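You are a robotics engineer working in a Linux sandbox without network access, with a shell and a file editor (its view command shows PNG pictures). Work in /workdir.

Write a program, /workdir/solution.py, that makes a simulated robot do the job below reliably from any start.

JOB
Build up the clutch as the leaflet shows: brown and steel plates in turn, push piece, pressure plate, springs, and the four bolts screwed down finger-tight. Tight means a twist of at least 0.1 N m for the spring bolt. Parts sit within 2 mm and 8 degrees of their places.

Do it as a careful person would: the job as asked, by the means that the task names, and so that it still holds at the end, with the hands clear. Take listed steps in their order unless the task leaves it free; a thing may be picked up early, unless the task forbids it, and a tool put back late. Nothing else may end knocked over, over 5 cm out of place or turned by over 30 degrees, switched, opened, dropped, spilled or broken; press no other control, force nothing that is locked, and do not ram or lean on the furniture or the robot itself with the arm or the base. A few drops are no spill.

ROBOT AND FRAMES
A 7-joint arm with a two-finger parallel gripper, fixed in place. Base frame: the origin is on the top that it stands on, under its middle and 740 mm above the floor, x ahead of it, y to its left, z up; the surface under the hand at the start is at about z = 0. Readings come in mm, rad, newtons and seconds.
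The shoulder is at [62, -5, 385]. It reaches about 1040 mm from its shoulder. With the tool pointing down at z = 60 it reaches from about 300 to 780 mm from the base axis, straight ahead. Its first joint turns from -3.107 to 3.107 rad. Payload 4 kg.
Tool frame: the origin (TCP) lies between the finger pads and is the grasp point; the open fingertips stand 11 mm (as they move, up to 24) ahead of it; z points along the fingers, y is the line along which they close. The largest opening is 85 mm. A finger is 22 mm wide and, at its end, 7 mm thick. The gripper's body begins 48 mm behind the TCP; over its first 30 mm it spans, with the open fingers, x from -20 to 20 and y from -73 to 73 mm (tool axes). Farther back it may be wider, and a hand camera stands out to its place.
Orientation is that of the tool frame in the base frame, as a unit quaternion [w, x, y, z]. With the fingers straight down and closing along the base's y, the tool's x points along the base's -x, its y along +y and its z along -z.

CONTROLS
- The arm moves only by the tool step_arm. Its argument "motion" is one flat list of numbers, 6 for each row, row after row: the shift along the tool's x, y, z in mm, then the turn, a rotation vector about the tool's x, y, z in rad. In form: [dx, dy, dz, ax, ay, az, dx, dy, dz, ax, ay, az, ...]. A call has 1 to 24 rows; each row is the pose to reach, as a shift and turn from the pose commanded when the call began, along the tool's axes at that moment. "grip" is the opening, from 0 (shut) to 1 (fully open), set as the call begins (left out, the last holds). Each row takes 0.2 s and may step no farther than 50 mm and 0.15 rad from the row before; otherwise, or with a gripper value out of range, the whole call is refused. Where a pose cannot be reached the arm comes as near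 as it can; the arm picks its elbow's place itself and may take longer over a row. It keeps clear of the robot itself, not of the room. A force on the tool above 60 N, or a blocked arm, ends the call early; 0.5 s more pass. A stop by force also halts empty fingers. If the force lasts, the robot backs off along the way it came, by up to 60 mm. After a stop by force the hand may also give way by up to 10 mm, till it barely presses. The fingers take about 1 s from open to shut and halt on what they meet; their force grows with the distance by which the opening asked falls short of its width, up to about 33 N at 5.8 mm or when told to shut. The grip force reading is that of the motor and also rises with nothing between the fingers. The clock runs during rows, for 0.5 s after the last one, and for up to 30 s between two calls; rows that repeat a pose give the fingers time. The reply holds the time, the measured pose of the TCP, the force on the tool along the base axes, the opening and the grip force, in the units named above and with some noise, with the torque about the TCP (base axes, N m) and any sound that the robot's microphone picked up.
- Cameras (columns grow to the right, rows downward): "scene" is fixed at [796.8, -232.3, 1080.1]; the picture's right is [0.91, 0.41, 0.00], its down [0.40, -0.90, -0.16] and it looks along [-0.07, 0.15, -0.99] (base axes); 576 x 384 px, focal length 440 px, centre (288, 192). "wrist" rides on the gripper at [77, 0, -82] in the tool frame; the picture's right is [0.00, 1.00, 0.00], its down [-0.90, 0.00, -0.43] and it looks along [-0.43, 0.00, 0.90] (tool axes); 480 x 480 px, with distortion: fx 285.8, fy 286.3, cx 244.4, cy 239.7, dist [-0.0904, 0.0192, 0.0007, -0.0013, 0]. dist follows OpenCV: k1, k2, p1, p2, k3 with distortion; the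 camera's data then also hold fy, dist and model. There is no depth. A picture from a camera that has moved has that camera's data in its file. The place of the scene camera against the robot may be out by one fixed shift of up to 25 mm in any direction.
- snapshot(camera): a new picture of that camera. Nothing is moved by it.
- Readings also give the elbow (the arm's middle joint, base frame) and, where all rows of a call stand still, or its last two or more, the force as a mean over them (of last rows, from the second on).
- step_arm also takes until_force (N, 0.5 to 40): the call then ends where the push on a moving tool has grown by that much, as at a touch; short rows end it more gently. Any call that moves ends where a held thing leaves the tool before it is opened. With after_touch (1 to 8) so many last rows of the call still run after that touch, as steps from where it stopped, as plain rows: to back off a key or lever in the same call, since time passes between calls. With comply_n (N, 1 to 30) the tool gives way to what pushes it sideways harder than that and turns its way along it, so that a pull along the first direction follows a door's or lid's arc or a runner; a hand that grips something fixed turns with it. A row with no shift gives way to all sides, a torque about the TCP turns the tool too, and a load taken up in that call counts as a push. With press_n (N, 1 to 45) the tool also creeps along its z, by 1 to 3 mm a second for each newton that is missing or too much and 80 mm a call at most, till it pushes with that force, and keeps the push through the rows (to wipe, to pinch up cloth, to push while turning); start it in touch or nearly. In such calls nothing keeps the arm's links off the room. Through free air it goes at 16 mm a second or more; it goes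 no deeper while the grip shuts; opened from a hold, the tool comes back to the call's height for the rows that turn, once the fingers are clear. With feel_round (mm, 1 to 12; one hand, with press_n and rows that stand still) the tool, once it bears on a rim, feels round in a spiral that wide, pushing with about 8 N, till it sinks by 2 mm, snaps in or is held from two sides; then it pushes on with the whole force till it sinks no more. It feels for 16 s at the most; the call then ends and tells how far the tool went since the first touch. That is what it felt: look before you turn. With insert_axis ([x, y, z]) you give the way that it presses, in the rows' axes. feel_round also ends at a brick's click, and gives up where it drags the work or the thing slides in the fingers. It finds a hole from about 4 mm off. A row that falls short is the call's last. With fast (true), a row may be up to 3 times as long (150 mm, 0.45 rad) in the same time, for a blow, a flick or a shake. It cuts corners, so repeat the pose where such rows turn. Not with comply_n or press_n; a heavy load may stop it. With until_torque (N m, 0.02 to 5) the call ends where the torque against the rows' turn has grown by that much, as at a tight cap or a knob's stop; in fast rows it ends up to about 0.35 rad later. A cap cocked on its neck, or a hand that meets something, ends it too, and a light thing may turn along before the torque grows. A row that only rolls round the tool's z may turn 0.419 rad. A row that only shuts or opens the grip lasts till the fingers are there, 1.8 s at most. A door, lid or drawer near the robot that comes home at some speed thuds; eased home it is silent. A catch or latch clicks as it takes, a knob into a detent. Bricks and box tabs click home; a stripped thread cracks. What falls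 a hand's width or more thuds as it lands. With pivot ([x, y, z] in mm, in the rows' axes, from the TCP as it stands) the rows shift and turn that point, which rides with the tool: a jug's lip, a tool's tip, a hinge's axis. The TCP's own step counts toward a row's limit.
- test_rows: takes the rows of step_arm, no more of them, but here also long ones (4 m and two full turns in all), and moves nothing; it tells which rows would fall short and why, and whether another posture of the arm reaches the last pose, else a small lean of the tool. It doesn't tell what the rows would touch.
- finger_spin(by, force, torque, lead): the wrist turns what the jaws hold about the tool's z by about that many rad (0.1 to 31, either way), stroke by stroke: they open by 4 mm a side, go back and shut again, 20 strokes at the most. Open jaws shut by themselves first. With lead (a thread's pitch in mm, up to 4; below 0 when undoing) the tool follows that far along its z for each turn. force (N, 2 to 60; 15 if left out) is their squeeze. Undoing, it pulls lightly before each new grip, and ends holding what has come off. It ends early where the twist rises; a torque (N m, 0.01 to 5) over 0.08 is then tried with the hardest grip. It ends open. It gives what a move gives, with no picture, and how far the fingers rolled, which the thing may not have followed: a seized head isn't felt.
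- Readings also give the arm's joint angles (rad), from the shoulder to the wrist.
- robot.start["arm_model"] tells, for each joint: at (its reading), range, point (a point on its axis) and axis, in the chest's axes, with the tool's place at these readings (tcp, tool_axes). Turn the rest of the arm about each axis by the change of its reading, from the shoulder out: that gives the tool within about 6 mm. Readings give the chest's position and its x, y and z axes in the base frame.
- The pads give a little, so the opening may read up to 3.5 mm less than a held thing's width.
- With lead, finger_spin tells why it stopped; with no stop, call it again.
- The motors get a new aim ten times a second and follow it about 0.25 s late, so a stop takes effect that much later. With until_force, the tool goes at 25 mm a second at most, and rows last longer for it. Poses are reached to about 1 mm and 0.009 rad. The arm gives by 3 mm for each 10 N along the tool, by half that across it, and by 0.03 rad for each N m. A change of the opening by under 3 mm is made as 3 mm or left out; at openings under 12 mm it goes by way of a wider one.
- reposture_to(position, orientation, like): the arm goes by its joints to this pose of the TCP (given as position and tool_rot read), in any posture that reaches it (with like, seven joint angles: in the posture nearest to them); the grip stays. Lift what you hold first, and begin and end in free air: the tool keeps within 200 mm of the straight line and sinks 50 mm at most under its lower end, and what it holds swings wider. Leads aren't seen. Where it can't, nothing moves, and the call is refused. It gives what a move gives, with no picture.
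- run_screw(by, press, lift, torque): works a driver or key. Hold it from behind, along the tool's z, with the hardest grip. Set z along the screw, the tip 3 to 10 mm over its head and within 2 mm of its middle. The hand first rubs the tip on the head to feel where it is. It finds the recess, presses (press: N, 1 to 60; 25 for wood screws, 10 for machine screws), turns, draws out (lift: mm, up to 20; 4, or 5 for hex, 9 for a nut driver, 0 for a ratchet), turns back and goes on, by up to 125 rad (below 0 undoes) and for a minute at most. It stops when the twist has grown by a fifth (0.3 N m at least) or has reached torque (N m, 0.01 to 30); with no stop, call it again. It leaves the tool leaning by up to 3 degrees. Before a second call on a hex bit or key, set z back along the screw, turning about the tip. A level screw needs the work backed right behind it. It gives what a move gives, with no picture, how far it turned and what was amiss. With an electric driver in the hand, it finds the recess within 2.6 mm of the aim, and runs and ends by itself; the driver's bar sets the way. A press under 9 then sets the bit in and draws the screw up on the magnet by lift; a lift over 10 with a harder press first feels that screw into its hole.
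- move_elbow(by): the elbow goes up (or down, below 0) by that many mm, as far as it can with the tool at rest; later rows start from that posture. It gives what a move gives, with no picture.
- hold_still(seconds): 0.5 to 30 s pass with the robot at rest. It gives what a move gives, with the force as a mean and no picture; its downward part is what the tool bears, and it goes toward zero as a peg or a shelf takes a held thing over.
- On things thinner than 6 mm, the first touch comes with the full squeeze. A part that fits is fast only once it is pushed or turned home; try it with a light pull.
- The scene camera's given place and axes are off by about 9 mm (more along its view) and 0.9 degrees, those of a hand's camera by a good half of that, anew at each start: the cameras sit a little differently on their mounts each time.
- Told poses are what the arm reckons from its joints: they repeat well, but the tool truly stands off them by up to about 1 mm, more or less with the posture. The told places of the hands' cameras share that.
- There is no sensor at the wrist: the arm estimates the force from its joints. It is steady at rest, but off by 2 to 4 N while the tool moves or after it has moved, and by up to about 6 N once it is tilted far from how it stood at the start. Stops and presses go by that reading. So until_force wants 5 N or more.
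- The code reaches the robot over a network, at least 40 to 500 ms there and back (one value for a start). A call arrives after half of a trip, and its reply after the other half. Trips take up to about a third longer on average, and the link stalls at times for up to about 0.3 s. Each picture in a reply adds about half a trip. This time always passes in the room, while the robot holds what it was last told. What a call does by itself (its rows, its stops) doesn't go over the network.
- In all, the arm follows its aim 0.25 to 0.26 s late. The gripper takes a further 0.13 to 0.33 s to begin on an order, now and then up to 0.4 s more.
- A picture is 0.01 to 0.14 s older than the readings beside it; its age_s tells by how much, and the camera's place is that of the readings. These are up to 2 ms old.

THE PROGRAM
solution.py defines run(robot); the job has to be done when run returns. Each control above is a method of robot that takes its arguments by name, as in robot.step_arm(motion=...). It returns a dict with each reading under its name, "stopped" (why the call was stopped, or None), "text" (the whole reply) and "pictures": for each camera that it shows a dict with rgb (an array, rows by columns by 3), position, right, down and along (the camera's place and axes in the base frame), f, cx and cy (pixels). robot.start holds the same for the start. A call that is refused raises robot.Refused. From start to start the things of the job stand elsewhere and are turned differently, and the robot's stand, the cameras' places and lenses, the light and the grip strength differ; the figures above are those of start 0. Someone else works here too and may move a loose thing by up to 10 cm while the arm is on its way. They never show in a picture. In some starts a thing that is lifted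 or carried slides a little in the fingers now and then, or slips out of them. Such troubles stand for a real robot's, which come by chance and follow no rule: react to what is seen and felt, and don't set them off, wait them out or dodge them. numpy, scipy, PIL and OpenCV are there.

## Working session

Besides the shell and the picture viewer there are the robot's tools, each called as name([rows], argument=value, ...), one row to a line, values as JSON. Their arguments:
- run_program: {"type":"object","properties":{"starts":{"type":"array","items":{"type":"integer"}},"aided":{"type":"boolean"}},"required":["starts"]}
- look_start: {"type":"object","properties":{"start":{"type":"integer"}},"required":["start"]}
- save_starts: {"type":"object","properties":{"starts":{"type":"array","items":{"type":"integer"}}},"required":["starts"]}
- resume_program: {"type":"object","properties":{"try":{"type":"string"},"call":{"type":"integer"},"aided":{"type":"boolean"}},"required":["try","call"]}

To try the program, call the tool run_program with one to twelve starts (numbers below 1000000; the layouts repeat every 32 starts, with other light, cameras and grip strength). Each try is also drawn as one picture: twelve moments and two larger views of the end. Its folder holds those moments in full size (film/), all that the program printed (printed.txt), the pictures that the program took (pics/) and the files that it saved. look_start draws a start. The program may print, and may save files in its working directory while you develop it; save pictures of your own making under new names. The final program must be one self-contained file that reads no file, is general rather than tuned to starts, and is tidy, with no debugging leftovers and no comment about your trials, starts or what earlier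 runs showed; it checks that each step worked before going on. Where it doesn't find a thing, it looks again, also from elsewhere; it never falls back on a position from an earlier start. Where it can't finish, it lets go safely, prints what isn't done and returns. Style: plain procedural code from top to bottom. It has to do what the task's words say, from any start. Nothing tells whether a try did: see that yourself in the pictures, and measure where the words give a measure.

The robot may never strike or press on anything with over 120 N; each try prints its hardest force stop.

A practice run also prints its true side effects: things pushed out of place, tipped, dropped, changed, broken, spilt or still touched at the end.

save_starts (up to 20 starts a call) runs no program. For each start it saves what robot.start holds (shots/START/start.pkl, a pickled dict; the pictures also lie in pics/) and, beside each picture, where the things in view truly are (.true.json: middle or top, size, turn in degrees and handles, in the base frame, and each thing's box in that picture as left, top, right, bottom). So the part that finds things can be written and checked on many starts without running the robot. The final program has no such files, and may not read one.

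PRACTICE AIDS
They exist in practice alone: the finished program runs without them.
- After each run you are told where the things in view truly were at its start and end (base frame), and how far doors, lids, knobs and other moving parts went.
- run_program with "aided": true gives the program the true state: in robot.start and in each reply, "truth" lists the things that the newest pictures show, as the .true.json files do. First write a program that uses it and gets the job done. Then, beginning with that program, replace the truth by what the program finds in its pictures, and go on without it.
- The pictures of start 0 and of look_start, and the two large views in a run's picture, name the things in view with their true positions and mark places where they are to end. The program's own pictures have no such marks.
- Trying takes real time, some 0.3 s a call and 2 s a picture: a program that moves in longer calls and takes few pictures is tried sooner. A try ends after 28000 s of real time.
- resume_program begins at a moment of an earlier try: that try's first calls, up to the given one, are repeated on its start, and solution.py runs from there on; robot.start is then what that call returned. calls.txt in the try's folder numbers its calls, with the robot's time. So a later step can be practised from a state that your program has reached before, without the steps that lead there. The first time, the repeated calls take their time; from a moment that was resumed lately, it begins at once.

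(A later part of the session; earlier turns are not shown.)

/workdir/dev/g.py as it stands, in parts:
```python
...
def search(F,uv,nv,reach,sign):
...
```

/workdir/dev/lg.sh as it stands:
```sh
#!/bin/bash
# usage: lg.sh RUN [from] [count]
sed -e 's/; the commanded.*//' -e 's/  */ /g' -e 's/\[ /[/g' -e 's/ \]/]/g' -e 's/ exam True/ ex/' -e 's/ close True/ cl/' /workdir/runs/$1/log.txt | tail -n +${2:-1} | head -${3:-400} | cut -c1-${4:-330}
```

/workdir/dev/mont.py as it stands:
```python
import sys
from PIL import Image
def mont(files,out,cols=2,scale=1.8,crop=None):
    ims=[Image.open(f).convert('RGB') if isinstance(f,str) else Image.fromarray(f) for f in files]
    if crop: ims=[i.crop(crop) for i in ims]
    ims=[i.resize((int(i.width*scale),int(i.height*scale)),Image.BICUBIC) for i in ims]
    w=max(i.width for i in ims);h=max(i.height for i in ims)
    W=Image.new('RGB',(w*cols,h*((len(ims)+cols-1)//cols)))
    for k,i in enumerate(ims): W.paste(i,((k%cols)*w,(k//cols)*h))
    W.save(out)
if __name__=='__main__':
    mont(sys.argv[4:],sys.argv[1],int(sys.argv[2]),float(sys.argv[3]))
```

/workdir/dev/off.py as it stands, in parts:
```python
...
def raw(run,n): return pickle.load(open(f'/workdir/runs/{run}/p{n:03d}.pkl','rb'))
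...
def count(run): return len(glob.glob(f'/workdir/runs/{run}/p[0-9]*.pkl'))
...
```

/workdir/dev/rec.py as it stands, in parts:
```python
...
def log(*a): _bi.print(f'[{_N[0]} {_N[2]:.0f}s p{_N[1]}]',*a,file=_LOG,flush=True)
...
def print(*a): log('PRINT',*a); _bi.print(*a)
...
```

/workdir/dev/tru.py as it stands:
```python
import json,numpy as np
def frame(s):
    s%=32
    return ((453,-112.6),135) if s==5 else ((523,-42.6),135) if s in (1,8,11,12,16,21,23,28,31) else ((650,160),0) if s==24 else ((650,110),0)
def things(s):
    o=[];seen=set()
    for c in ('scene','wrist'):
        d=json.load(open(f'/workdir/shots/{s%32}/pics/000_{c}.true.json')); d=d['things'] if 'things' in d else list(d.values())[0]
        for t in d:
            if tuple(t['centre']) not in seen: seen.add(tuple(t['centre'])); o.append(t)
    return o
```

```bash
cd /workdir; cat > /tmp/t.py <<'EOF'
exec(open('/workdir/dev/off.py').read())
for run in sys.argv[1:]:
  last=None
  for n in range(count(run)):
    d=raw(run,n); T=d['truth'] or []
    b=[(t['centre'][:2],round(t['yaw'])) for t in T if 'basket' in t['name']]
    r=[(t['centre'],round(t['yaw'])) for t in T if 'plate' in t['name'] and 46<t['centre'][2]<66 and t['tilt']<2 and np.linalg.norm(np.array(t['centre'][:2])-d['board'][:2,3])<30] if d['board'] is not None else []
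    c=np.array(b[0][0] if b else r[0][0][:2]) if b or r else None
    if c is not None and (last is None or np.linalg.norm(c-last)>1.5): print(run,n,d['call'],d['who'][:30],b,r[:1]); last=c
EOF
python3 /tmp/t.py $(ls runs | grep -E '^0(18|21)'); awk '($1>=177 && $1<=195)' runs/021_start2/rec.txt | sed -e 's/<g//g' -e 's/<advance.*put_on//' -e 's/ q \[[^]]*\]//' -e 's/  */ /g' | cut -c1-170
```

```text
018_start1 25 73 take_picture<look_at<examine<g [] [([523.0, -42.0, 48.0], 135)]
018_start3 26 83 take_picture<look_at<examine<g [] [([650.0, 110.0, 48.0], 0)]
021_start0 26 77 take_picture<look_at<examine<g [] [([650.0, 110.0, 48.0], 0)]
021_start0 71 262 take_picture<grip_seen<g<carry [] [([652.0, 113.0, 48.0], -1)]
021_start0 72 270 take_picture<look_at<survey<g [] [([656.0, 120.0, 48.0], -2)]
021_start1 24 76 take_picture<look_at<examine<g [] [([523.0, -42.0, 48.0], 135)]
021_start13 26 80 take_picture<look_at<examine<g [] [([650.0, 110.0, 48.0], 0)]
021_start14 26 77 take_picture<look_at<examine<g [] [([651.0, 110.0, 48.0], 0)]
021_start16 25 73 take_picture<look_at<examine<g [] [([523.0, -42.0, 48.0], 45)]
021_start2 26 77 take_picture<look_at<examine<g [] [([650.0, 110.0, 48.0], 0)]
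021_start2 53 193 take_picture<grip_seen<g<carry [] [([655.0, 108.0, 48.0], 2)]
021_start24 26 80 take_picture<look_at<examine<g [] [([650.0, 160.0, 48.0], 0)]
021_start27 26 78 take_picture<look_at<examine<g [] [([651.0, 110.0, 48.0], 0)]
021_start31 25 81 take_picture<look_at<examine<g [] [([523.0, -42.0, 48.0], 135)]
021_start5 25 76 take_picture<look_at<examine<g [] [([453.0, -113.0, 48.0], 135)]
021_start6 25 76 take_picture<look_at<examine<g [] [([650.0, 110.0, 48.0], 0)]
021_start9 26 80 take_picture<look_at<examine<g [] [([650.0, 110.0, 48.0], 0)]
177 pic 48 take_picture<look_at<examine
178 288.1 reposture_to reposture<travel<look_at<examine {} [443.2 59.9 149.2] w 85.1 F [-0.9, 0.1, 1.7] []
179 pic 49 take_picture<look_at<examine
180 289.4 step_arm move<look_at<examine {} [416.6 151.9 149.6] w 85.1 F [-0.2, 0.9, 2.1] []
181 pic 50 take_picture<look_at<examine
182 292.4 reposture_to reposture<travel<close_on {} [484.6 166. 87.4] w 85.1 F [-1.2, -0.3, 0.3] []
183 294.9 step_arm set_grip<travel<close_on {'grip': 0.3} [484.5 165.8 87.2] w 25.6 F [-1.4, 0.3, 0.1] []
184 pic 51 take_picture<close_on<advance
185 296.3 step_arm moverasp<close_on {} [484.9 166.2 55.5] w 25.6 F [0.8, -1.3, 2.2] []
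186 297.1 step_arm move<settle_atrasp<close_on {} [484.8 166.1 55.7] w 25.6 F [0.7, -1.3, 2.4] []
187 299.1 step_arm move<feel_torasp {'until_force': 7.0} [485. 166. 41.7] w 25.6 F [-1.0, -0.8, 1.2] []
188 299.9 step_arm move<settle_atrasp<close_on {} [484.9 166. 41.6] w 25.6 F [-0.8, -0.5, 1.5] []
189 301.6 step_arm set_griprasp<close_on {'grip': 0.0} [484.9 165.8 41.8] w 21.3 F [0.0, -0.9, 2.1] []
190 303.0 step_arm move<carry<advance {} [485.1 165.9 64. ] w 21.3 F [-2.0, -0.2, 1.5] []
191 pic 52 take_picturerip_seen<carry
192 306.3 step_arm move<carry<advance {} [649.3 160.3 132.2] w 21.7 F [-0.5, 0.1, 1.0] []
193 pic 53 take_picturerip_seen<carry
194 307.8 step_arm move<carry<advance {} [645.8 160.2 133.6] w 21.3 F [-0.4, 0.2, 0.5] []
195 pic 54 take_picturerip_seen<carry
```

```bash
cd /workdir; cat > dev/stat.py <<'EOF'
import re,sys,glob
for d in sorted(sum((glob.glob(f'/workdir/runs/{r}_start*') for r in sys.argv[1:]),[])):
    o=[];cur=None
    for l in open(d+'/log.txt'):
        m=re.search(r'plan (\w+) .* w([\d.]+)/\S+ tilt (\d+)->(\d+)',l)
        if m: cur=f"{ {'21':'F','17.5':'B','15.5':'T','25.5':'P','11.7':'u','19.5':'s','13':'b','20.6':'r','6':'k','18':'R','7':'K'}[m[2]]}{m[3]}"+('*' if m[1]=='rest' else '')
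        if 'close True' in l: o.append(' '+cur)
        if 'close False' in l: o.append(' '+cur+'(nogrip)')
        m=re.search(r'held .* q([\d.]+) \|err \[(.*?)\] L(\d+)',l)
        if m and (int(m[3])>2 or float(m[1])<.5): o.append(f':L{m[3]}'+('?' if float(m[1])<.5 else ''))
        if 'CARRY FAILED' in l: o.append('!DROP')
        if 'lower False' in l: o.append('!miss')
        if 'SLIDE_HOME' in l: o.append('!slide')
        if 'FEEL_IN' in l: o.append('!feel')
        if 'exam False' in l: o.append(' ?ex')
        if 'SURVEY' in l and o: o.append(' SV')
        if 'plan NONE' in l: o.append(' NONE')
        if 'SCREWED' in l and 'True True' not in l: o.append('!loose')
        if 'Traceback' in l: o.append(' CRASH')
        if 'Not finished' in l: o.append(' ***FAIL')
    print(d.split('/')[-1]+':',re.sub(r'( \S+|![a-z]+|:L\d+\??)(\1)+',lambda m:m[1]+'x%d'%(len(m[0])//len(m[1])),''.join(o))[:520])
EOF
python3 dev/stat.py 021
```

```text
021_start0:  F0 B20:L15?:L14?x2:L17?:L14?:L11?:L5? B20:L16?:L107?!miss:L107?!miss:L107?!miss:L108?x2!DROP SV ?ex T42!slidex2 B3:L21?!DROP SV B3:L3!miss!DROP SV B24(nogrip)x7 ***FAIL
021_start1:  F0 B20!DROP SV B7:L6 F20 B0!DROP SV B12:L12 F0 B10 F0 u0 P10 s0x3 s36 b0!loosex2 b0 b10
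021_start13:  F0 T10 F30 T42 F0 T42 F30 u0 P10 s0x4 b0!missx2!loose b0!loose b0x2!loose
021_start14:  F0 T10 F30 T42 F0 T42 F30 u0 P20 s0x3 s1 b0x4!loose
021_start16:  F0 B10(nogrip) B0 F20 B10(nogrip) B0 F10:L15?:L4? B20:L8!slide F0!slidex2 NONE!slidex2 u0 P10 s0x2!miss!feel!miss!feel!miss s0!miss!feel!miss s0x4!miss!feel!miss!feel!miss s1 s0x3!miss!feel!miss!feel!miss s0x3!miss!feel!miss!feel s0!miss!feel!miss s1!miss!feel!miss s0!miss s0x2!miss!feel!miss ***FAIL
021_start2:  F0 T20 F30 T41 F1:L9?:L10!slidex2 F1!slidex3 NONE!slidex3 NONE!slidex2 ***FAIL
021_start24:  F0:L0? T20 F30 T42 F0 T50 F10 u0 P20 s0x4 b0x3!DROP SV r36* b53 b0
021_start27:  F0 B20:L15?:L13?:L15?x2:L14?x2:L12?x4!DROP SV B9 F30 T42 F10 T42 F10 u8 P10 s0x3 ?ex SV ?ex SV ?ex SV ?ex ***FAIL
021_start31:  F0 B0(nogrip) B30 F20 B0!DROP SV B0 F0 B20 F0!DROP SV F0 u0 P10 s0x4 b0!loose b1 b0x2
021_start5:  F0 T20 F20 T20 F0 T42!slide F0 u0 P20 s0x2(nogrip) ?ex SV s0 s10x2 b0x2!loose r12* b53 b0
021_start6:  F0 T10 F30 T42 F0 T42:L3 F30:L3 u0 P10!DROP SV P10 s0x3!DROP SV s0x2 b0!loose b0 b3 b0
021_start9:  F0 B20 F30!DROP SV F13:L8:L19? T42 F0 T42 F30 u5 P20 s0x4 b0!loose b0x2 b7!loose
```

```bash
cd /workdir; grep -n "DONE 9" runs/021_start16/log.txt | cut -d: -f1 > /tmp/n; dev/lg.sh 021_start16 $(cat /tmp/n) 26 170; echo; grep -n "DONE 12" runs/021_start27/log.txt | cut -d: -f1 > /tmp/n; dev/lg.sh 021_start27 $(cat /tmp/n) 6 230;  dev/lg.sh 021_start27 3 1 400; grep -h -B2 -A1 "SCREWED True False" runs/021_start{1,13,14}/log.txt | cut -c1-150 | head -24; grep -h finger_spin runs/021_start1/rec.txt | sed -e 's/<g//g' -e 's/ q \[[^]]*\]//' -e 's/{.*}//' | cut -c1-330 | head -9
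```

```text
[423 654s p101] DONE 9 pressure plate
[430 664s p104] ex spring [-25.3 -152.4 25.7] L0 y0 q0.62 |err [0.4 1.2 0.5] L0 y-0
[430 664s p104] plan direct 0.1+0.0 w19.5/27.5 tilt 0->0 to [18. 18. 85.5] L0
[441 681s p105] cl w 19.6 spring [-25.1 -151.8 25.7] L0 y0 q0.83 |err [-0.1 1. 0.5] L0 y-0
[458 704s p108] ex spring [18. 17.2 90.] L0 y-0 q0.58 |err [-0.1 0.8 2.8] L0 y0
[458 704s p108] plan direct 0.1+0.0 w19.5/27.5 tilt 0->0 to [18. 18. 85.5] L0
[466 716s p109] cl w 19.6 spring [18.1 17.3 90.] L0 y-0 q0.48 |err [-0.2 0.8 2.8] L0 y0
[473 726s p109] lower False 4.6
[480 744s p109] STOP step_arm feel_in<g<lower<g stopped in row 2: it sank and bears again, or is held from two sides
[480 744s p109] FEEL_IN [497.1 -43.5 116.8]
[480 744s p109] lower False 4.4
[485 760s p109] STOP step_arm feel_in<g<lower<g stopped in row 2: it sank and bears again, or is held from two sides
[485 760s p109] FEEL_IN [497.3 -43.6 116.7]
[485 760s p109] lower False 4.3
[502 785s p112] ex spring [-100.4 -68.3 26.5] L0 y0 q0.69 |err [0.2 0.7 1.3] L0 y-0
[502 785s p112] plan direct 0.1+0.0 w19.5/27.5 tilt 0->0 to [18. 18. 85.5] L0
[517 804s p113] cl w 19.6 spring [-99.6 -67.9 26.5] L0 y0 q0.83 |err [-0.7 1. 1.3] L0 y-0
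[524 818s p113] lower False 3.1
[529 835s p113] STOP step_arm feel_in<g<lower<g stopped in row 2: it sank and bears again, or is held from two sides
[529 835s p113] FEEL_IN [498.8 -43.5 115.4]
[529 835s p113] lower False 3.1
[546 857s p116] ex spring [18.5 17.9 88.2] L0 y-0 q0.66 |err [0.1 0.6 1.] L0 y0
[546 857s p116] DONE 10 spring
[553 865s p119] ex spring [-75.3 -151.9 26.5] L0 y0 q0.78 |err [-0.5 0.5 1.2] L0 y-0
[553 865s p119] plan direct 0.1+0.0 w19.5/27.5 tilt 0->0 to [-18. -18. 85.5] L0
[563 878s p120] cl w 19.6 spring [-75.5 -151.9 26.5] L0 y0 q0.81 |err [-0.4 0.4 1.2] L0 y-0

[491 769s p128] DONE 12 spring
[491 769s p128] exam False spring [98.8 -48.9 24.9] L0 y0 q0.68 |err [0.1 1. -0.1] L0 y-0
[511 795s p138] SURVEY sp(99,-49,25) bo(-22,-248,16) bo(103,-236,17) bo(-20,-205,30 L4) bo(-159,-237,15)
[511 795s p138] exam False spring [98.8 -49.1 24.6] L0 y0 q0.70 |err [0.1 0.8 -0.3] L0 y0
[529 833s p147] SURVEY sp(98,-49,26 q0.58) bo(-22,-248,16) bo(-158,-237,16) bo(102,-236,16) bo(-20,-205,30)
[529 833s p147] exam False spring [98.5 -49. 25.8] L0 y-0 q0.58 |err [-0.2 0.9 0.9] L0 y0
[49 90s p21] SURVEY pr(180,8,23) fr(-330,-147,24) fr(-330,8,24) fr(-180,-147,24) fr(-180,9,24) st(179,-148,24) st(330,7,24) st(329,-149,24) sp(-25,-152,25) sp(75,-152,27) sp(59,-107,27) sp(99,-49,25) pu(17,-96,31 L5) bo(-22,-247,16) bo(-158,-237,15) bo(102,-236,17) bo(-20,-204,31)
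[575 870s p138]   close True w 13.3 bolt [  60.1 -204.8   28.3] L0 y1 q0.88 |err [-16.5 -40.9  12.4] L0 y-4
[583 884s p138]   lower True 0.4
[587 1058s p138]   SCREWED True False [18.08 18.31 99.19]
[601 1092s p138]   SCREWED True True [18.  18.  99.5]
--
[621 1116s p142]   close True w 13.3 bolt [  78.1 -245.7   14.3] L0 y6 q0.81 |err [-0.4  0.7 -1.6] L0 y1
[629 1130s p142]   lower True -0.1
[633 1307s p142]   SCREWED True False [-18.   -17.85  98.67]
[642 1334s p142]   SCREWED True True [-18.  -18.   99.2]
--
[525 750s p116]   lower False -0.6
[533 762s p116]   lower True -0.5
[537 937s p116]   SCREWED True False [18.38 18.05 99.94]
[552 969s p116]   SCREWED True True [18.   18.   99.74]
--
[574 995s p120]   close True w 14.9 bolt [  19.8 -204.9   28.3] L0 y7 q0.63 |err [ 0.6  0.4 -0.8] L0 y1
[580 1006s p120]   lower True -0.7
[584 1181s p120]   SCREWED True False [-17.33 -18.11  98.19]
[593 1206s p120]   SCREWED True True [-18.  -18.   99.1]
--
[645 1466s p128]   close True w 14.3 bolt [ -80.9 -235.8   14.6] L0 y3 q0.69 |err [-0.2 -0.3 -0.5] L0 y3
[655 1482s p128]   lower True -0.4
[672 1675s p128]   SCREWED True False [ 18.   -18.    98.67]
[681 1704s p128]   SCREWED True True [ 18.  -18.   99.2]
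584 946.5 finger_spin screw_down<advance<put_on  [498.1 -41.6 129. ] w 20.0 F [-0.3, 0.1, 2.4] ['fingers rolled: 16.581', 'strokes: 6']
585 1017.8 finger_spin screw_down<advance<put_on  [498.3 -41.2 126.5] w 19.6 F [-0.3, -0.2, 1.9] ['fingers rolled: 15.708', 'strokes: 6']
586 1056.8 finger_spin screw_down<advance<put_on  [497.9 -41.3 125.7] w 20.4 F [-2.1, -0.3, 0.5] ['fingers rolled: 3.264', 'strokes: 4', 'stopped: it turns too hard, or the strokes slip, at about 0.12 N m']
600 1089.5 finger_spin screw_down<advance<put_on  [498.2 -41.4 126.9] w 21.1 F [0.6, 0.4, 0.5] ['fingers rolled: 0.82', 'strokes: 2', 'stopped: the twist at the wrist rose to the torque asked for']
630 1193.5 finger_spin screw_down<advance<put_on  [549.4 -41.7 128.9] w 20.0 F [-0.4, 1.3, 2.2] ['fingers rolled: 16.581', 'strokes: 6']
631 1265.5 finger_spin screw_down<advance<put_on  [549.3 -41.8 125.9] w 19.6 F [-1.6, 0.7, 0.8] ['fingers rolled: 15.533', 'strokes: 6']
632 1305.9 finger_spin screw_down<advance<put_on  [549.4 -41.3 124.9] w 20.0 F [-1.3, 0.4, 0.1] ['fingers rolled: 4.608', 'strokes: 4', 'stopped: it turns too hard, or the strokes slip, at about 0.14 N m']
641 1333.1 finger_spin screw_down<advance<put_on  [549.2 -41.6 126.5] w 19.6 F [0.0, 0.8, 0.3] ['fingers rolled: 0.035', 'strokes: 2', 'stopped: the twist at the wrist rose to the torque asked for']
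670 1436.1 finger_spin screw_down<advance<put_on  [523.2 -66.9 130.1] w 22.6 F [0.1, -0.6, 1.9] ['fingers rolled: 16.406', 'strokes: 6']
```

```bash
cd /workdir; ls; wc -l src/*.py dev/*; cat src/1_base.py
```

```text
__pycache__
bak
dev
pics
runs
shots
solution.py
src
start0
v
   388 src/1_base.py
   263 src/2_vision.py
   309 src/3_parts.py
   140 src/4_look.py
   198 src/5_plan.py
   282 src/6_work.py
    35 dev/base0.py
    67 dev/base1.py
    40 dev/base2.py
     3 dev/build.sh
     8 dev/ed.py
    33 dev/exp_bolts.py
    45 dev/exp_rings.py
    54 dev/g.py
     3 dev/lg.sh
     1 dev/m0.npy
     6 dev/m1.py
    28 dev/m2.py
    12 dev/mont.py
    39 dev/off.py
    71 dev/rec.py
     6 dev/sn.py
    21 dev/stat.py
    13 dev/t_far.py
    15 dev/t_plan.py
    11 dev/t_survey.py
    11 dev/tru.py
     8 dev/x_bolts.py
    18 dev/x_collect.py
    28 dev/x_grips.py
    29 dev/x_steel.py
  2185 total
"""Builds up the clutch: seven plates, push piece, pressure plate, four springs, four bolts.

The scene camera finds the basket roughly. The wrist camera is then calibrated on the basket's
posts and finds everything else. Lengths are in mm, angles in rad, poses are 4 x 4 matrices in
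the base frame. The board frame lies on the table under the basket's middle, with x towards the
steel plates and y towards the leaflet.
"""
from functools import cache, partial
from itertools import pairwise, product
from types import SimpleNamespace

import cv2
import numpy as np
from scipy.ndimage import gaussian_filter1d, map_coordinates, minimum_filter1d
from scipy.optimize import least_squares
from scipy.spatial.transform import Rotation

DEG = np.pi / 180
UP = np.array([0.0, 0.0, 1.0])

# The parts board and the basket, in the board frame.
BOARD_TOP, RAIL_TOP = 12.0, 22.0
STACK_FOOT, HUB_FLOOR, HUB_TOP, RIM_TOP, POST_TOP = 46.0, 65.5, 68.0, 72.0, 97.0
POSTS = np.array([[18, 18, 0], [-18, -18, 0], [-18, 18, 0], [18, -18, 0]], float)
FIXTURES = (  # x from, x to, y from, y to, top
    [(-407, 407, -230, 86, BOARD_TOP), (-12, 12, -122, -98, 29), (-86, 86, -220, -190, 28)]
    + [(x, x + 295, row + side - 4, row + side + 4, RAIL_TOP)
       for x in (-402, 107) for row in (8, -148) for side in (-22, 22)])
WORK_AREA, CELL = (-500, 500, -290, 180), 2.0

# Each kind of part as a stack of cylinders along its own z: radius, from, to.
SHAPES = {
    "friction plate": [(53.5, -1.5, 1.5)],
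    "steel plate": [(53.5, -1, 1)],
    "pressure plate": [(54, 0, 7.5), (12.6, 7.5, 24.5)],
    "push piece": [(3.5, -16, 0), (9, 0, 1.5), (5.9, 1.5, 18.3)],
    "spring": [(10, -12.5, 12.5)],
    "bolt": [(3, -14.5, 0), (10.3, 0, 1.7), (7.4, 1.7, 10.4)],
}
HEX_CORNER = SHAPES["bolt"][2][0]
# Rounded edges show a little inside these shapes.
LOOKS = {**SHAPES, "spring": [(9.4, -10.7, 10.7)], "pressure plate": [(54, 7.3, 7.5), (12.6, 7.5, 24.5)]}
RINGS = ("friction plate", "steel plate")
PLATES = RINGS + ("pressure plate",)
COUNTS = {"pressure plate": 1, "friction plate": 4, "steel plate": 3, "spring": 4, "push piece": 1, "bolt": 4}
# Where the pads hold the top end of a solid part: level on its axis, width, wanted length of contact.
HOLDS = {"pressure plate": (18.5, 25.5, 6), "push piece": (14.5, 11.7, 3.5), "spring": (7, 19.5, 4.5), "bolt": (7, 13, 4)}
# Where else they can hold a toppled one, by its rim or its stem: level, width, cost.
SIDE_HOLDS = {"push piece": [(0.8, 18, 3), (-10, 7, 4)], "bolt": [(0.8, 20.6, 3), (-9, 6, 4)]}
# Pinches across a ring's band: turn from a tab or gap, radius, width, shortest line of contact, cost.
RING_HOLDS = {"friction plate": [(0, 51.2, 21, 0, 0)],
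              "steel plate": [(0, 44.8, 17.5, 18, 0), (15 * DEG, 45.5, 15.5, 0, 0.8)]}  # two teeth, or one
# Ways to close in on a part, the roomiest first: extra opening, gap to its neighbours, cost.
APPROACHES = ((8, 5, 0), (8, 3, 0.4), (7, 1, 1.2), (4.5, 1, 2), (4.5, 0, 3))
# From how high a part may be let go to slide down to its seat.
HIGHEST_RELEASE = {"friction plate": 86, "steel plate": 91, "pressure plate": 87, "push piece": 75, "spring": 95}
PERIODS = {"friction plate": 45 * DEG, "steel plate": 30 * DEG, "pressure plate": 90 * DEG, "bolt": 60 * DEG}
RESTING_LEANS = {"push piece": (0, 102, 180), "spring": (0, 90), "bolt": (0, 63, 115, 180)}  # degrees

PITCH, THREAD = 1.25, 7.0  # the bolts' thread, and how much of it is screwed in
TIGHT = 0.16  # the twist in N m at which turning ends

# The wrist camera's nominal place in the tool frame.
EYE = np.array([77.0, 0.0, -82.0])

S = SimpleNamespace()  # what is known about the robot and the scene


# ---------------------------------------------------------------- poses

def pose_of(position=(0, 0, 0), turn=(0, 0, 0)):
    """The pose with this position and this rotation vector."""
    pose = np.eye(4)
    pose[:3, :3] = cv2.Rodrigues(np.array(turn, float))[0]
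    pose[:3, 3] = position
    return pose


def turn_of(pose):
    return Rotation.from_matrix(pose[:3, :3]).as_rotvec()


def placed(pose, points):
    return np.asarray(points, float) @ pose[:3, :3].T + pose[:3, 3]


def local(pose, points):
    return (np.asarray(points, float) - pose[:3, 3]) @ pose[:3, :3]


def moved_to(pose, position):
    pose = pose.copy()
    pose[:3, 3] = position
    return pose


def raised(pose, height):
    return moved_to(pose, pose[:3, 3] + height * UP)


def spin(angle):
    return pose_of(turn=angle * UP)


def between(start, goal, share):
    step = np.linalg.inv(start) @ goal
    return start @ pose_of(share * step[:3, 3], share * turn_of(step))


def distance(a, b):
    return float(np.linalg.norm(a[:3, 3] - b[:3, 3]))


def lean_of(pose):
    """The angle between the pose's z and the vertical."""
    return float(np.arccos(np.clip(pose[2, 2], -1, 1)))


def heading_of(pose):
    return float(np.arctan2(pose[1, 0], pose[0, 0]))


def wrapped(angle, period=2 * np.pi):
    return (angle + period / 2) % period - period / 2


def outward(angles):
    angles = np.asarray(angles, float)
    return np.stack([np.cos(angles), np.sin(angles), 0 * angles], -1)


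def hand_down(heading, tilt=0.0):
    """Fingers down, the camera towards the heading; a tilt swings the fingertips that way too."""
    return spin(heading) @ pose_of(turn=(np.pi, 0, 0)) @ pose_of(turn=(0, tilt, 0))


# ---------------------------------------------------------------- the arm's and the hand's shape

def measure_arm(start):
    model = start["arm_model"]
    points = np.array(model["point"] + [model["tcp"]], float)
    S.links = np.linalg.norm(np.diff(points[1::2], axis=0), axis=1)
    S.shoulder = np.array([*points[0, :2], points[1, 2]]) + start["chest position"]
    S.limits = np.array(model["range"], float)


def arm_at(joints):
    """The tool's pose, and the places of elbow and wrist, at these joint angles."""
    pose, places = pose_of(S.shoulder) @ spin(joints[0]), []
    for bend, roll, link in zip(joints[1::2], joints[2::2], S.links):
        pose = pose @ pose_of(turn=(0, bend, 0)) @ pose_of((0, 0, link), -roll * UP)
        places.append(pose[:3, 3])
    return pose @ spin(np.pi), places[0], places[1]


def joints_for(tool):
    """Joint angles with the elbow up that reach this pose with room to spare, or None."""
    upper, fore, hand = S.links
    wrist = tool[:3, 3] - hand * tool[:3, 2] - S.shoulder
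    cosine = (wrist @ wrist - upper ** 2 - fore ** 2) / (2 * upper * fore)
    if not np.cos(S.limits[3, 1] - 0.08) < cosine < np.cos(0.42):
        return None
    swing, elbow = np.arctan2(wrist[1], wrist[0]), np.arccos(cosine)
    shoulder = (np.arctan2(np.hypot(*wrist[:2]), wrist[2])
                - np.arctan2(fore * np.sin(elbow), upper + fore * cosine))
    rest = (spin(swing) @ pose_of(turn=(0, shoulder + elbow, 0))).T @ tool @ spin(np.pi)
    first, last = np.arctan2(rest[1, 2], rest[0, 2]), np.arctan2(rest[2, 1], -rest[2, 0])
    bend = np.arccos(np.clip(rest[2, 2], -1, 1))
    if abs(first) > 2.2:
        first, bend, last = wrapped(first + np.pi), -bend, wrapped(last + np.pi)
    joints = np.array([swing, shoulder, 0, elbow, -first, bend, -last])
    return joints if abs(bend) < S.limits[5, 1] - 0.15 and abs(last) < 2.8 else None


def awkwardness(joints):
    """Grows towards a straight wrist, a stretched elbow and the ends of the wrist's rolls."""
    return (12 * max(0, 0.4 - abs(joints[5])) + 3 * max(0, 0.7 - joints[3])
            + 0.3 * abs(joints[4]) + 0.2 * abs(joints[6]) + 2 * max(0, abs(joints[6]) - 2))


def tip_reach(width):
    """How far the fingertips stand ahead of the TCP at this opening."""
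    return 24.4 - 13.3 * ((width - 8) / 77) ** 2


def hand_boxes(width):
    """The hand at this opening as boxes in the tool frame: (x range, y range, z range)."""
    half, tip = width / 2, tip_reach(width)
    boxes = []
    for side in (1, -1):
        for x, y, z in ((11, (half, half + 7), (tip - 38, tip)),
                        (8, (half + 7, half + 13.5), (tip - 40, tip - 6)),
                        (20, (half, half + 31), (tip - 58, tip - 36))):
            boxes.append(((-x, x), sorted(side * v for v in y), z))
    return boxes + [((-20, 20), (-73, 73), (-100, -38 - width / 8)),
                    ((-52, 40), (-45, 45), (-165, -82)),
                    ((40, 100), (-18, 18), (-135, -78)),
                    ((35, 86), (-48, 48), (-165, -138)),
                    ((-48, 48), (-48, 48), (-360, -165))]


@cache
def hand_points(width):
    """Points on the hand's surface in the tool frame, and the room each of them needs."""
    points, room = [], []
    for number, box in enumerate(hand_boxes(width)):
        finger = number in (0, 1, 3, 4)
        gap = 3.7 if finger else 10 if number < 7 else 24
        axes = [np.linspace(low, high, int((high - low) / gap) + 2) for low, high in box]
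        grid = np.stack(np.meshgrid(*axes, indexing="ij"), -1).reshape(-1, 3)
        grid = grid[np.isclose(grid[:, :, None], np.array(box, float)).any(axis=(1, 2))]
        points.append(grid)
        room.append(np.full(len(grid), 0.0 if finger else 6.0))
    return np.vstack(points), np.concatenate(room)


# ---------------------------------------------------------------- what stands in the way

@cache
def surface_points(kind):
    """Points that cover a part, in its own frame."""
    if kind in RINGS:
        radii = np.arange(41, 62, 2.0) if kind == "friction plate" else np.arange(37.5, 54, 2.0)
        return np.vstack([radius * outward(np.arange(0, 2 * np.pi, 0.025)) + z * UP
                          for radius in radii for z in SHAPES[kind][0][1:]])
    rounds = []
    for radius, low, high in SHAPES[kind]:
        levels = [(radius, z) for z in np.arange(low, high, 1.5)]
        levels += [(r, z) for r in np.arange(radius, 0, -1.5) for z in (low, high)]
        rounds += [r * outward(np.arange(0, 2 * np.pi, 1.2 / r)) + z * UP for r, z in levels]
    return np.vstack(rounds)


def cells_of(points):
    """Rows and columns of the relief under these points."""
    spots = np.rint(local(S.board, points)[..., :2] + 600).astype(int).clip(0, 1199)
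    return spots[..., 1], spots[..., 0]


def bare_relief():
    """The heights of table, board, basket, leaflet and robot stand, on a 1 mm grid."""
    x, y = np.meshgrid(np.arange(-600.0, 600), np.arange(-600.0, 600))
    relief = np.clip(1.45 * (y - S.leaflet_foot), 0, 280)
    for x0, x1, y0, y1, top in FIXTURES:
        relief[(x >= x0) & (x <= x1) & (y >= y0) & (y <= y1)] = top
    for radius, top in ((76, 40), (62, RIM_TOP), (56, STACK_FOOT), (39.5, HUB_TOP), (33, HUB_FLOOR)):
        relief[np.hypot(x, y) <= radius] = top
    relief[np.hypot(abs(x) - 18, abs(y) - 18) <= 6] = POST_TOP
    stand = local(S.board, S.shoulder)
    for radius, top in ((170, 130), (70, 450)):
        near = np.hypot(x - stand[0], y - stand[1]) <= radius
        relief[near] = np.maximum(relief[near], top)
    return (relief + S.board[2, 3]).astype(np.float32)


def widened(relief, margin):
    shape = cv2.MORPH_ELLIPSE if margin < 6 else cv2.MORPH_RECT
    return cv2.dilate(relief, cv2.getStructuringElement(shape, (2 * margin + 1,) * 2))


def relief_without(spared=None):
    """The heights of everything known, but for one loose part."""
    exact, rough = np.zeros_like(S.bare), np.zeros_like(S.bare)
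    for part in S.parts + S.fitted:
        if part is not spared:
            points = placed(part.pose, surface_points(part.kind))
            np.maximum.at(exact if part.measured else rough, cells_of(points), points[:, 2])
    return np.maximum(S.bare, np.maximum(widened(exact, 1), widened(rough, 3)))


def clearance(tool, hand, relief):
    """How far the hand could sink from this pose before it meets the relief."""
    points = placed(tool, hand[0])
    return float((points[:, 2] - hand[1] - relief[cells_of(points)]).min())


def arm_clearance(joints, hand, relief):
    tool, elbow, wrist = arm_at(joints)
    forearm = np.linspace(elbow, wrist, 8)
    return min(clearance(tool, hand, relief), float((forearm[:, 2] - 60 - relief[cells_of(forearm)]).min()))


# ---------------------------------------------------------------- moving

def note(reply, settled=True):
    """Takes in a reply's readings, and keeps track of the pose that the arm was last told."""
    w, x, y, z = reply["tool_rot"]
    S.tool = pose_of(reply["position"], Rotation.from_quat([x, y, z, w]).as_rotvec())
    S.joints, S.width = np.array(reply["joint angles"]), reply["width"]
    S.holding = reply["finger_force"] > 10 and "left the tool" not in (reply["stopped"] or "")
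    if reply["stopped"] or S.aim is None or distance(S.aim, S.tool) > 3:
        S.aim = S.tool
    elif settled:
        S.aim = between(S.aim, S.tool, 0.3)
    return reply


def steps_between(start, goal, step):
    way = np.linalg.inv(start) @ goal
    count = int(max(np.linalg.norm(way[:3, 3]) / step, np.linalg.norm(turn_of(way)) / 0.12)) + 1
    return [between(start, goal, (k + 1) / count) for k in range(count)]


def rows_to(poses):
    """Poses as the arm's rows: shifts and turns from the pose that it was last told."""
    steps = [np.linalg.inv(S.aim) @ pose for pose in poses]
    return [float(x) for step in steps for x in (*step[:3, 3], *turn_of(step))]


def move(goal, step=40.0, via=(), **options):
    """Moves the tool along straight lines. Returns why it ended early, or None."""
    poses = [pose for leg in pairwise([S.aim, *via, goal]) for pose in steps_between(*leg, step)]
    for _ in range(4 + len(poses) // 24):
        reply = S.robot.step_arm(motion=rows_to(poses[:24]), **options)
        S.aim, poses = poses[:24][-1], poses[24:]
        note(reply, settled="until_force" not in options)
        if reply["stopped"] or (not poses and distance(S.tool, goal) < 3):
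            return reply["stopped"]
        poses = steps_between(S.aim, (poses or [goal])[0], step) + poses[1:]
    return "out of reach"


def feel_to(goal, step=2.0, force=7.0):
    """Moves gently until the goal or a touch. Returns how far from the goal it ended."""
    for _ in range(2):
        if not move(goal, step, until_force=force):
            return 0.0
    return distance(S.tool, goal)


def settle_at(goal):
    """Repeats a pose until the readings agree closely with it."""
    for _ in range(4):
        if move(goal) or distance(S.tool, goal) < 0.45:
            return


def set_grip(opening):
    rows = 2 + int(abs(opening - S.width) / 17)
    reply = S.robot.step_arm(motion=[0.0] * 6 * rows, grip=float(np.clip(opening / 85, 0, 1)))
    return note(reply, settled=False)


def reposture(goal, joints):
    x, y, z, w = Rotation.from_matrix(goal[:3, :3]).as_quat().tolist()
    try:
        reply = S.robot.reposture_to(position=goal[:3, 3].tolist(), orientation=[w, x, y, z],
                                     like=joints.tolist())
    except S.robot.Refused:
        return False
    S.aim = goal
    return not note(reply)["stopped"]


def travel(goal, opening=None):
    """Takes the empty hand to a pose, as high over everything as needed. Tells if it got there."""
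    opening = S.width if opening is None else opening
    relief, hand = widened(relief_without(), 15), hand_points(max(opening, S.width))
    if opening > S.width + 3:
        move(raised(S.aim, max(0, 15 - clearance(S.aim, hand, relief))))
        set_grip(opening)
    for rise, drop in sorted(product((0, 50, 110, 200), repeat=2), key=sum):
        first = S.joints if rise == 0 else joints_for(raised(S.aim, rise))
        last = joints_for(raised(goal, drop))
        if first is None or last is None:
            continue
        if min(arm_clearance(joints, hand, relief) for joints in np.linspace(first, last, 25)) < 25:
            continue
        if rise:
            move(raised(S.aim, rise))
        if reposture(raised(goal, drop), last):
            if opening < S.width - 3:
                set_grip(opening)
            return not (drop and move(goal, 25))
        break
    set_grip(opening)
    return not move(goal, via=route(S.aim, goal, hand, relief, 25))


def route(start, goal, body, relief, margin):
    """Poses between two poses that rise once and sink once, and keep a body over the relief."""
    poses = [start, *steps_between(start, goal, 20)]
    least = np.array([pose[2, 3] + margin - clearance(pose, body, relief) for pose in poses])
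    least[[0, -1]] = np.maximum(least[[0, -1]], (start[2, 3], goal[2, 3]))
    heights = np.minimum(np.maximum.accumulate(least), np.maximum.accumulate(least[::-1])[::-1])
    return [moved_to(pose, (*pose[:2, 3], height)) for pose, height in zip(poses, heights)]
```

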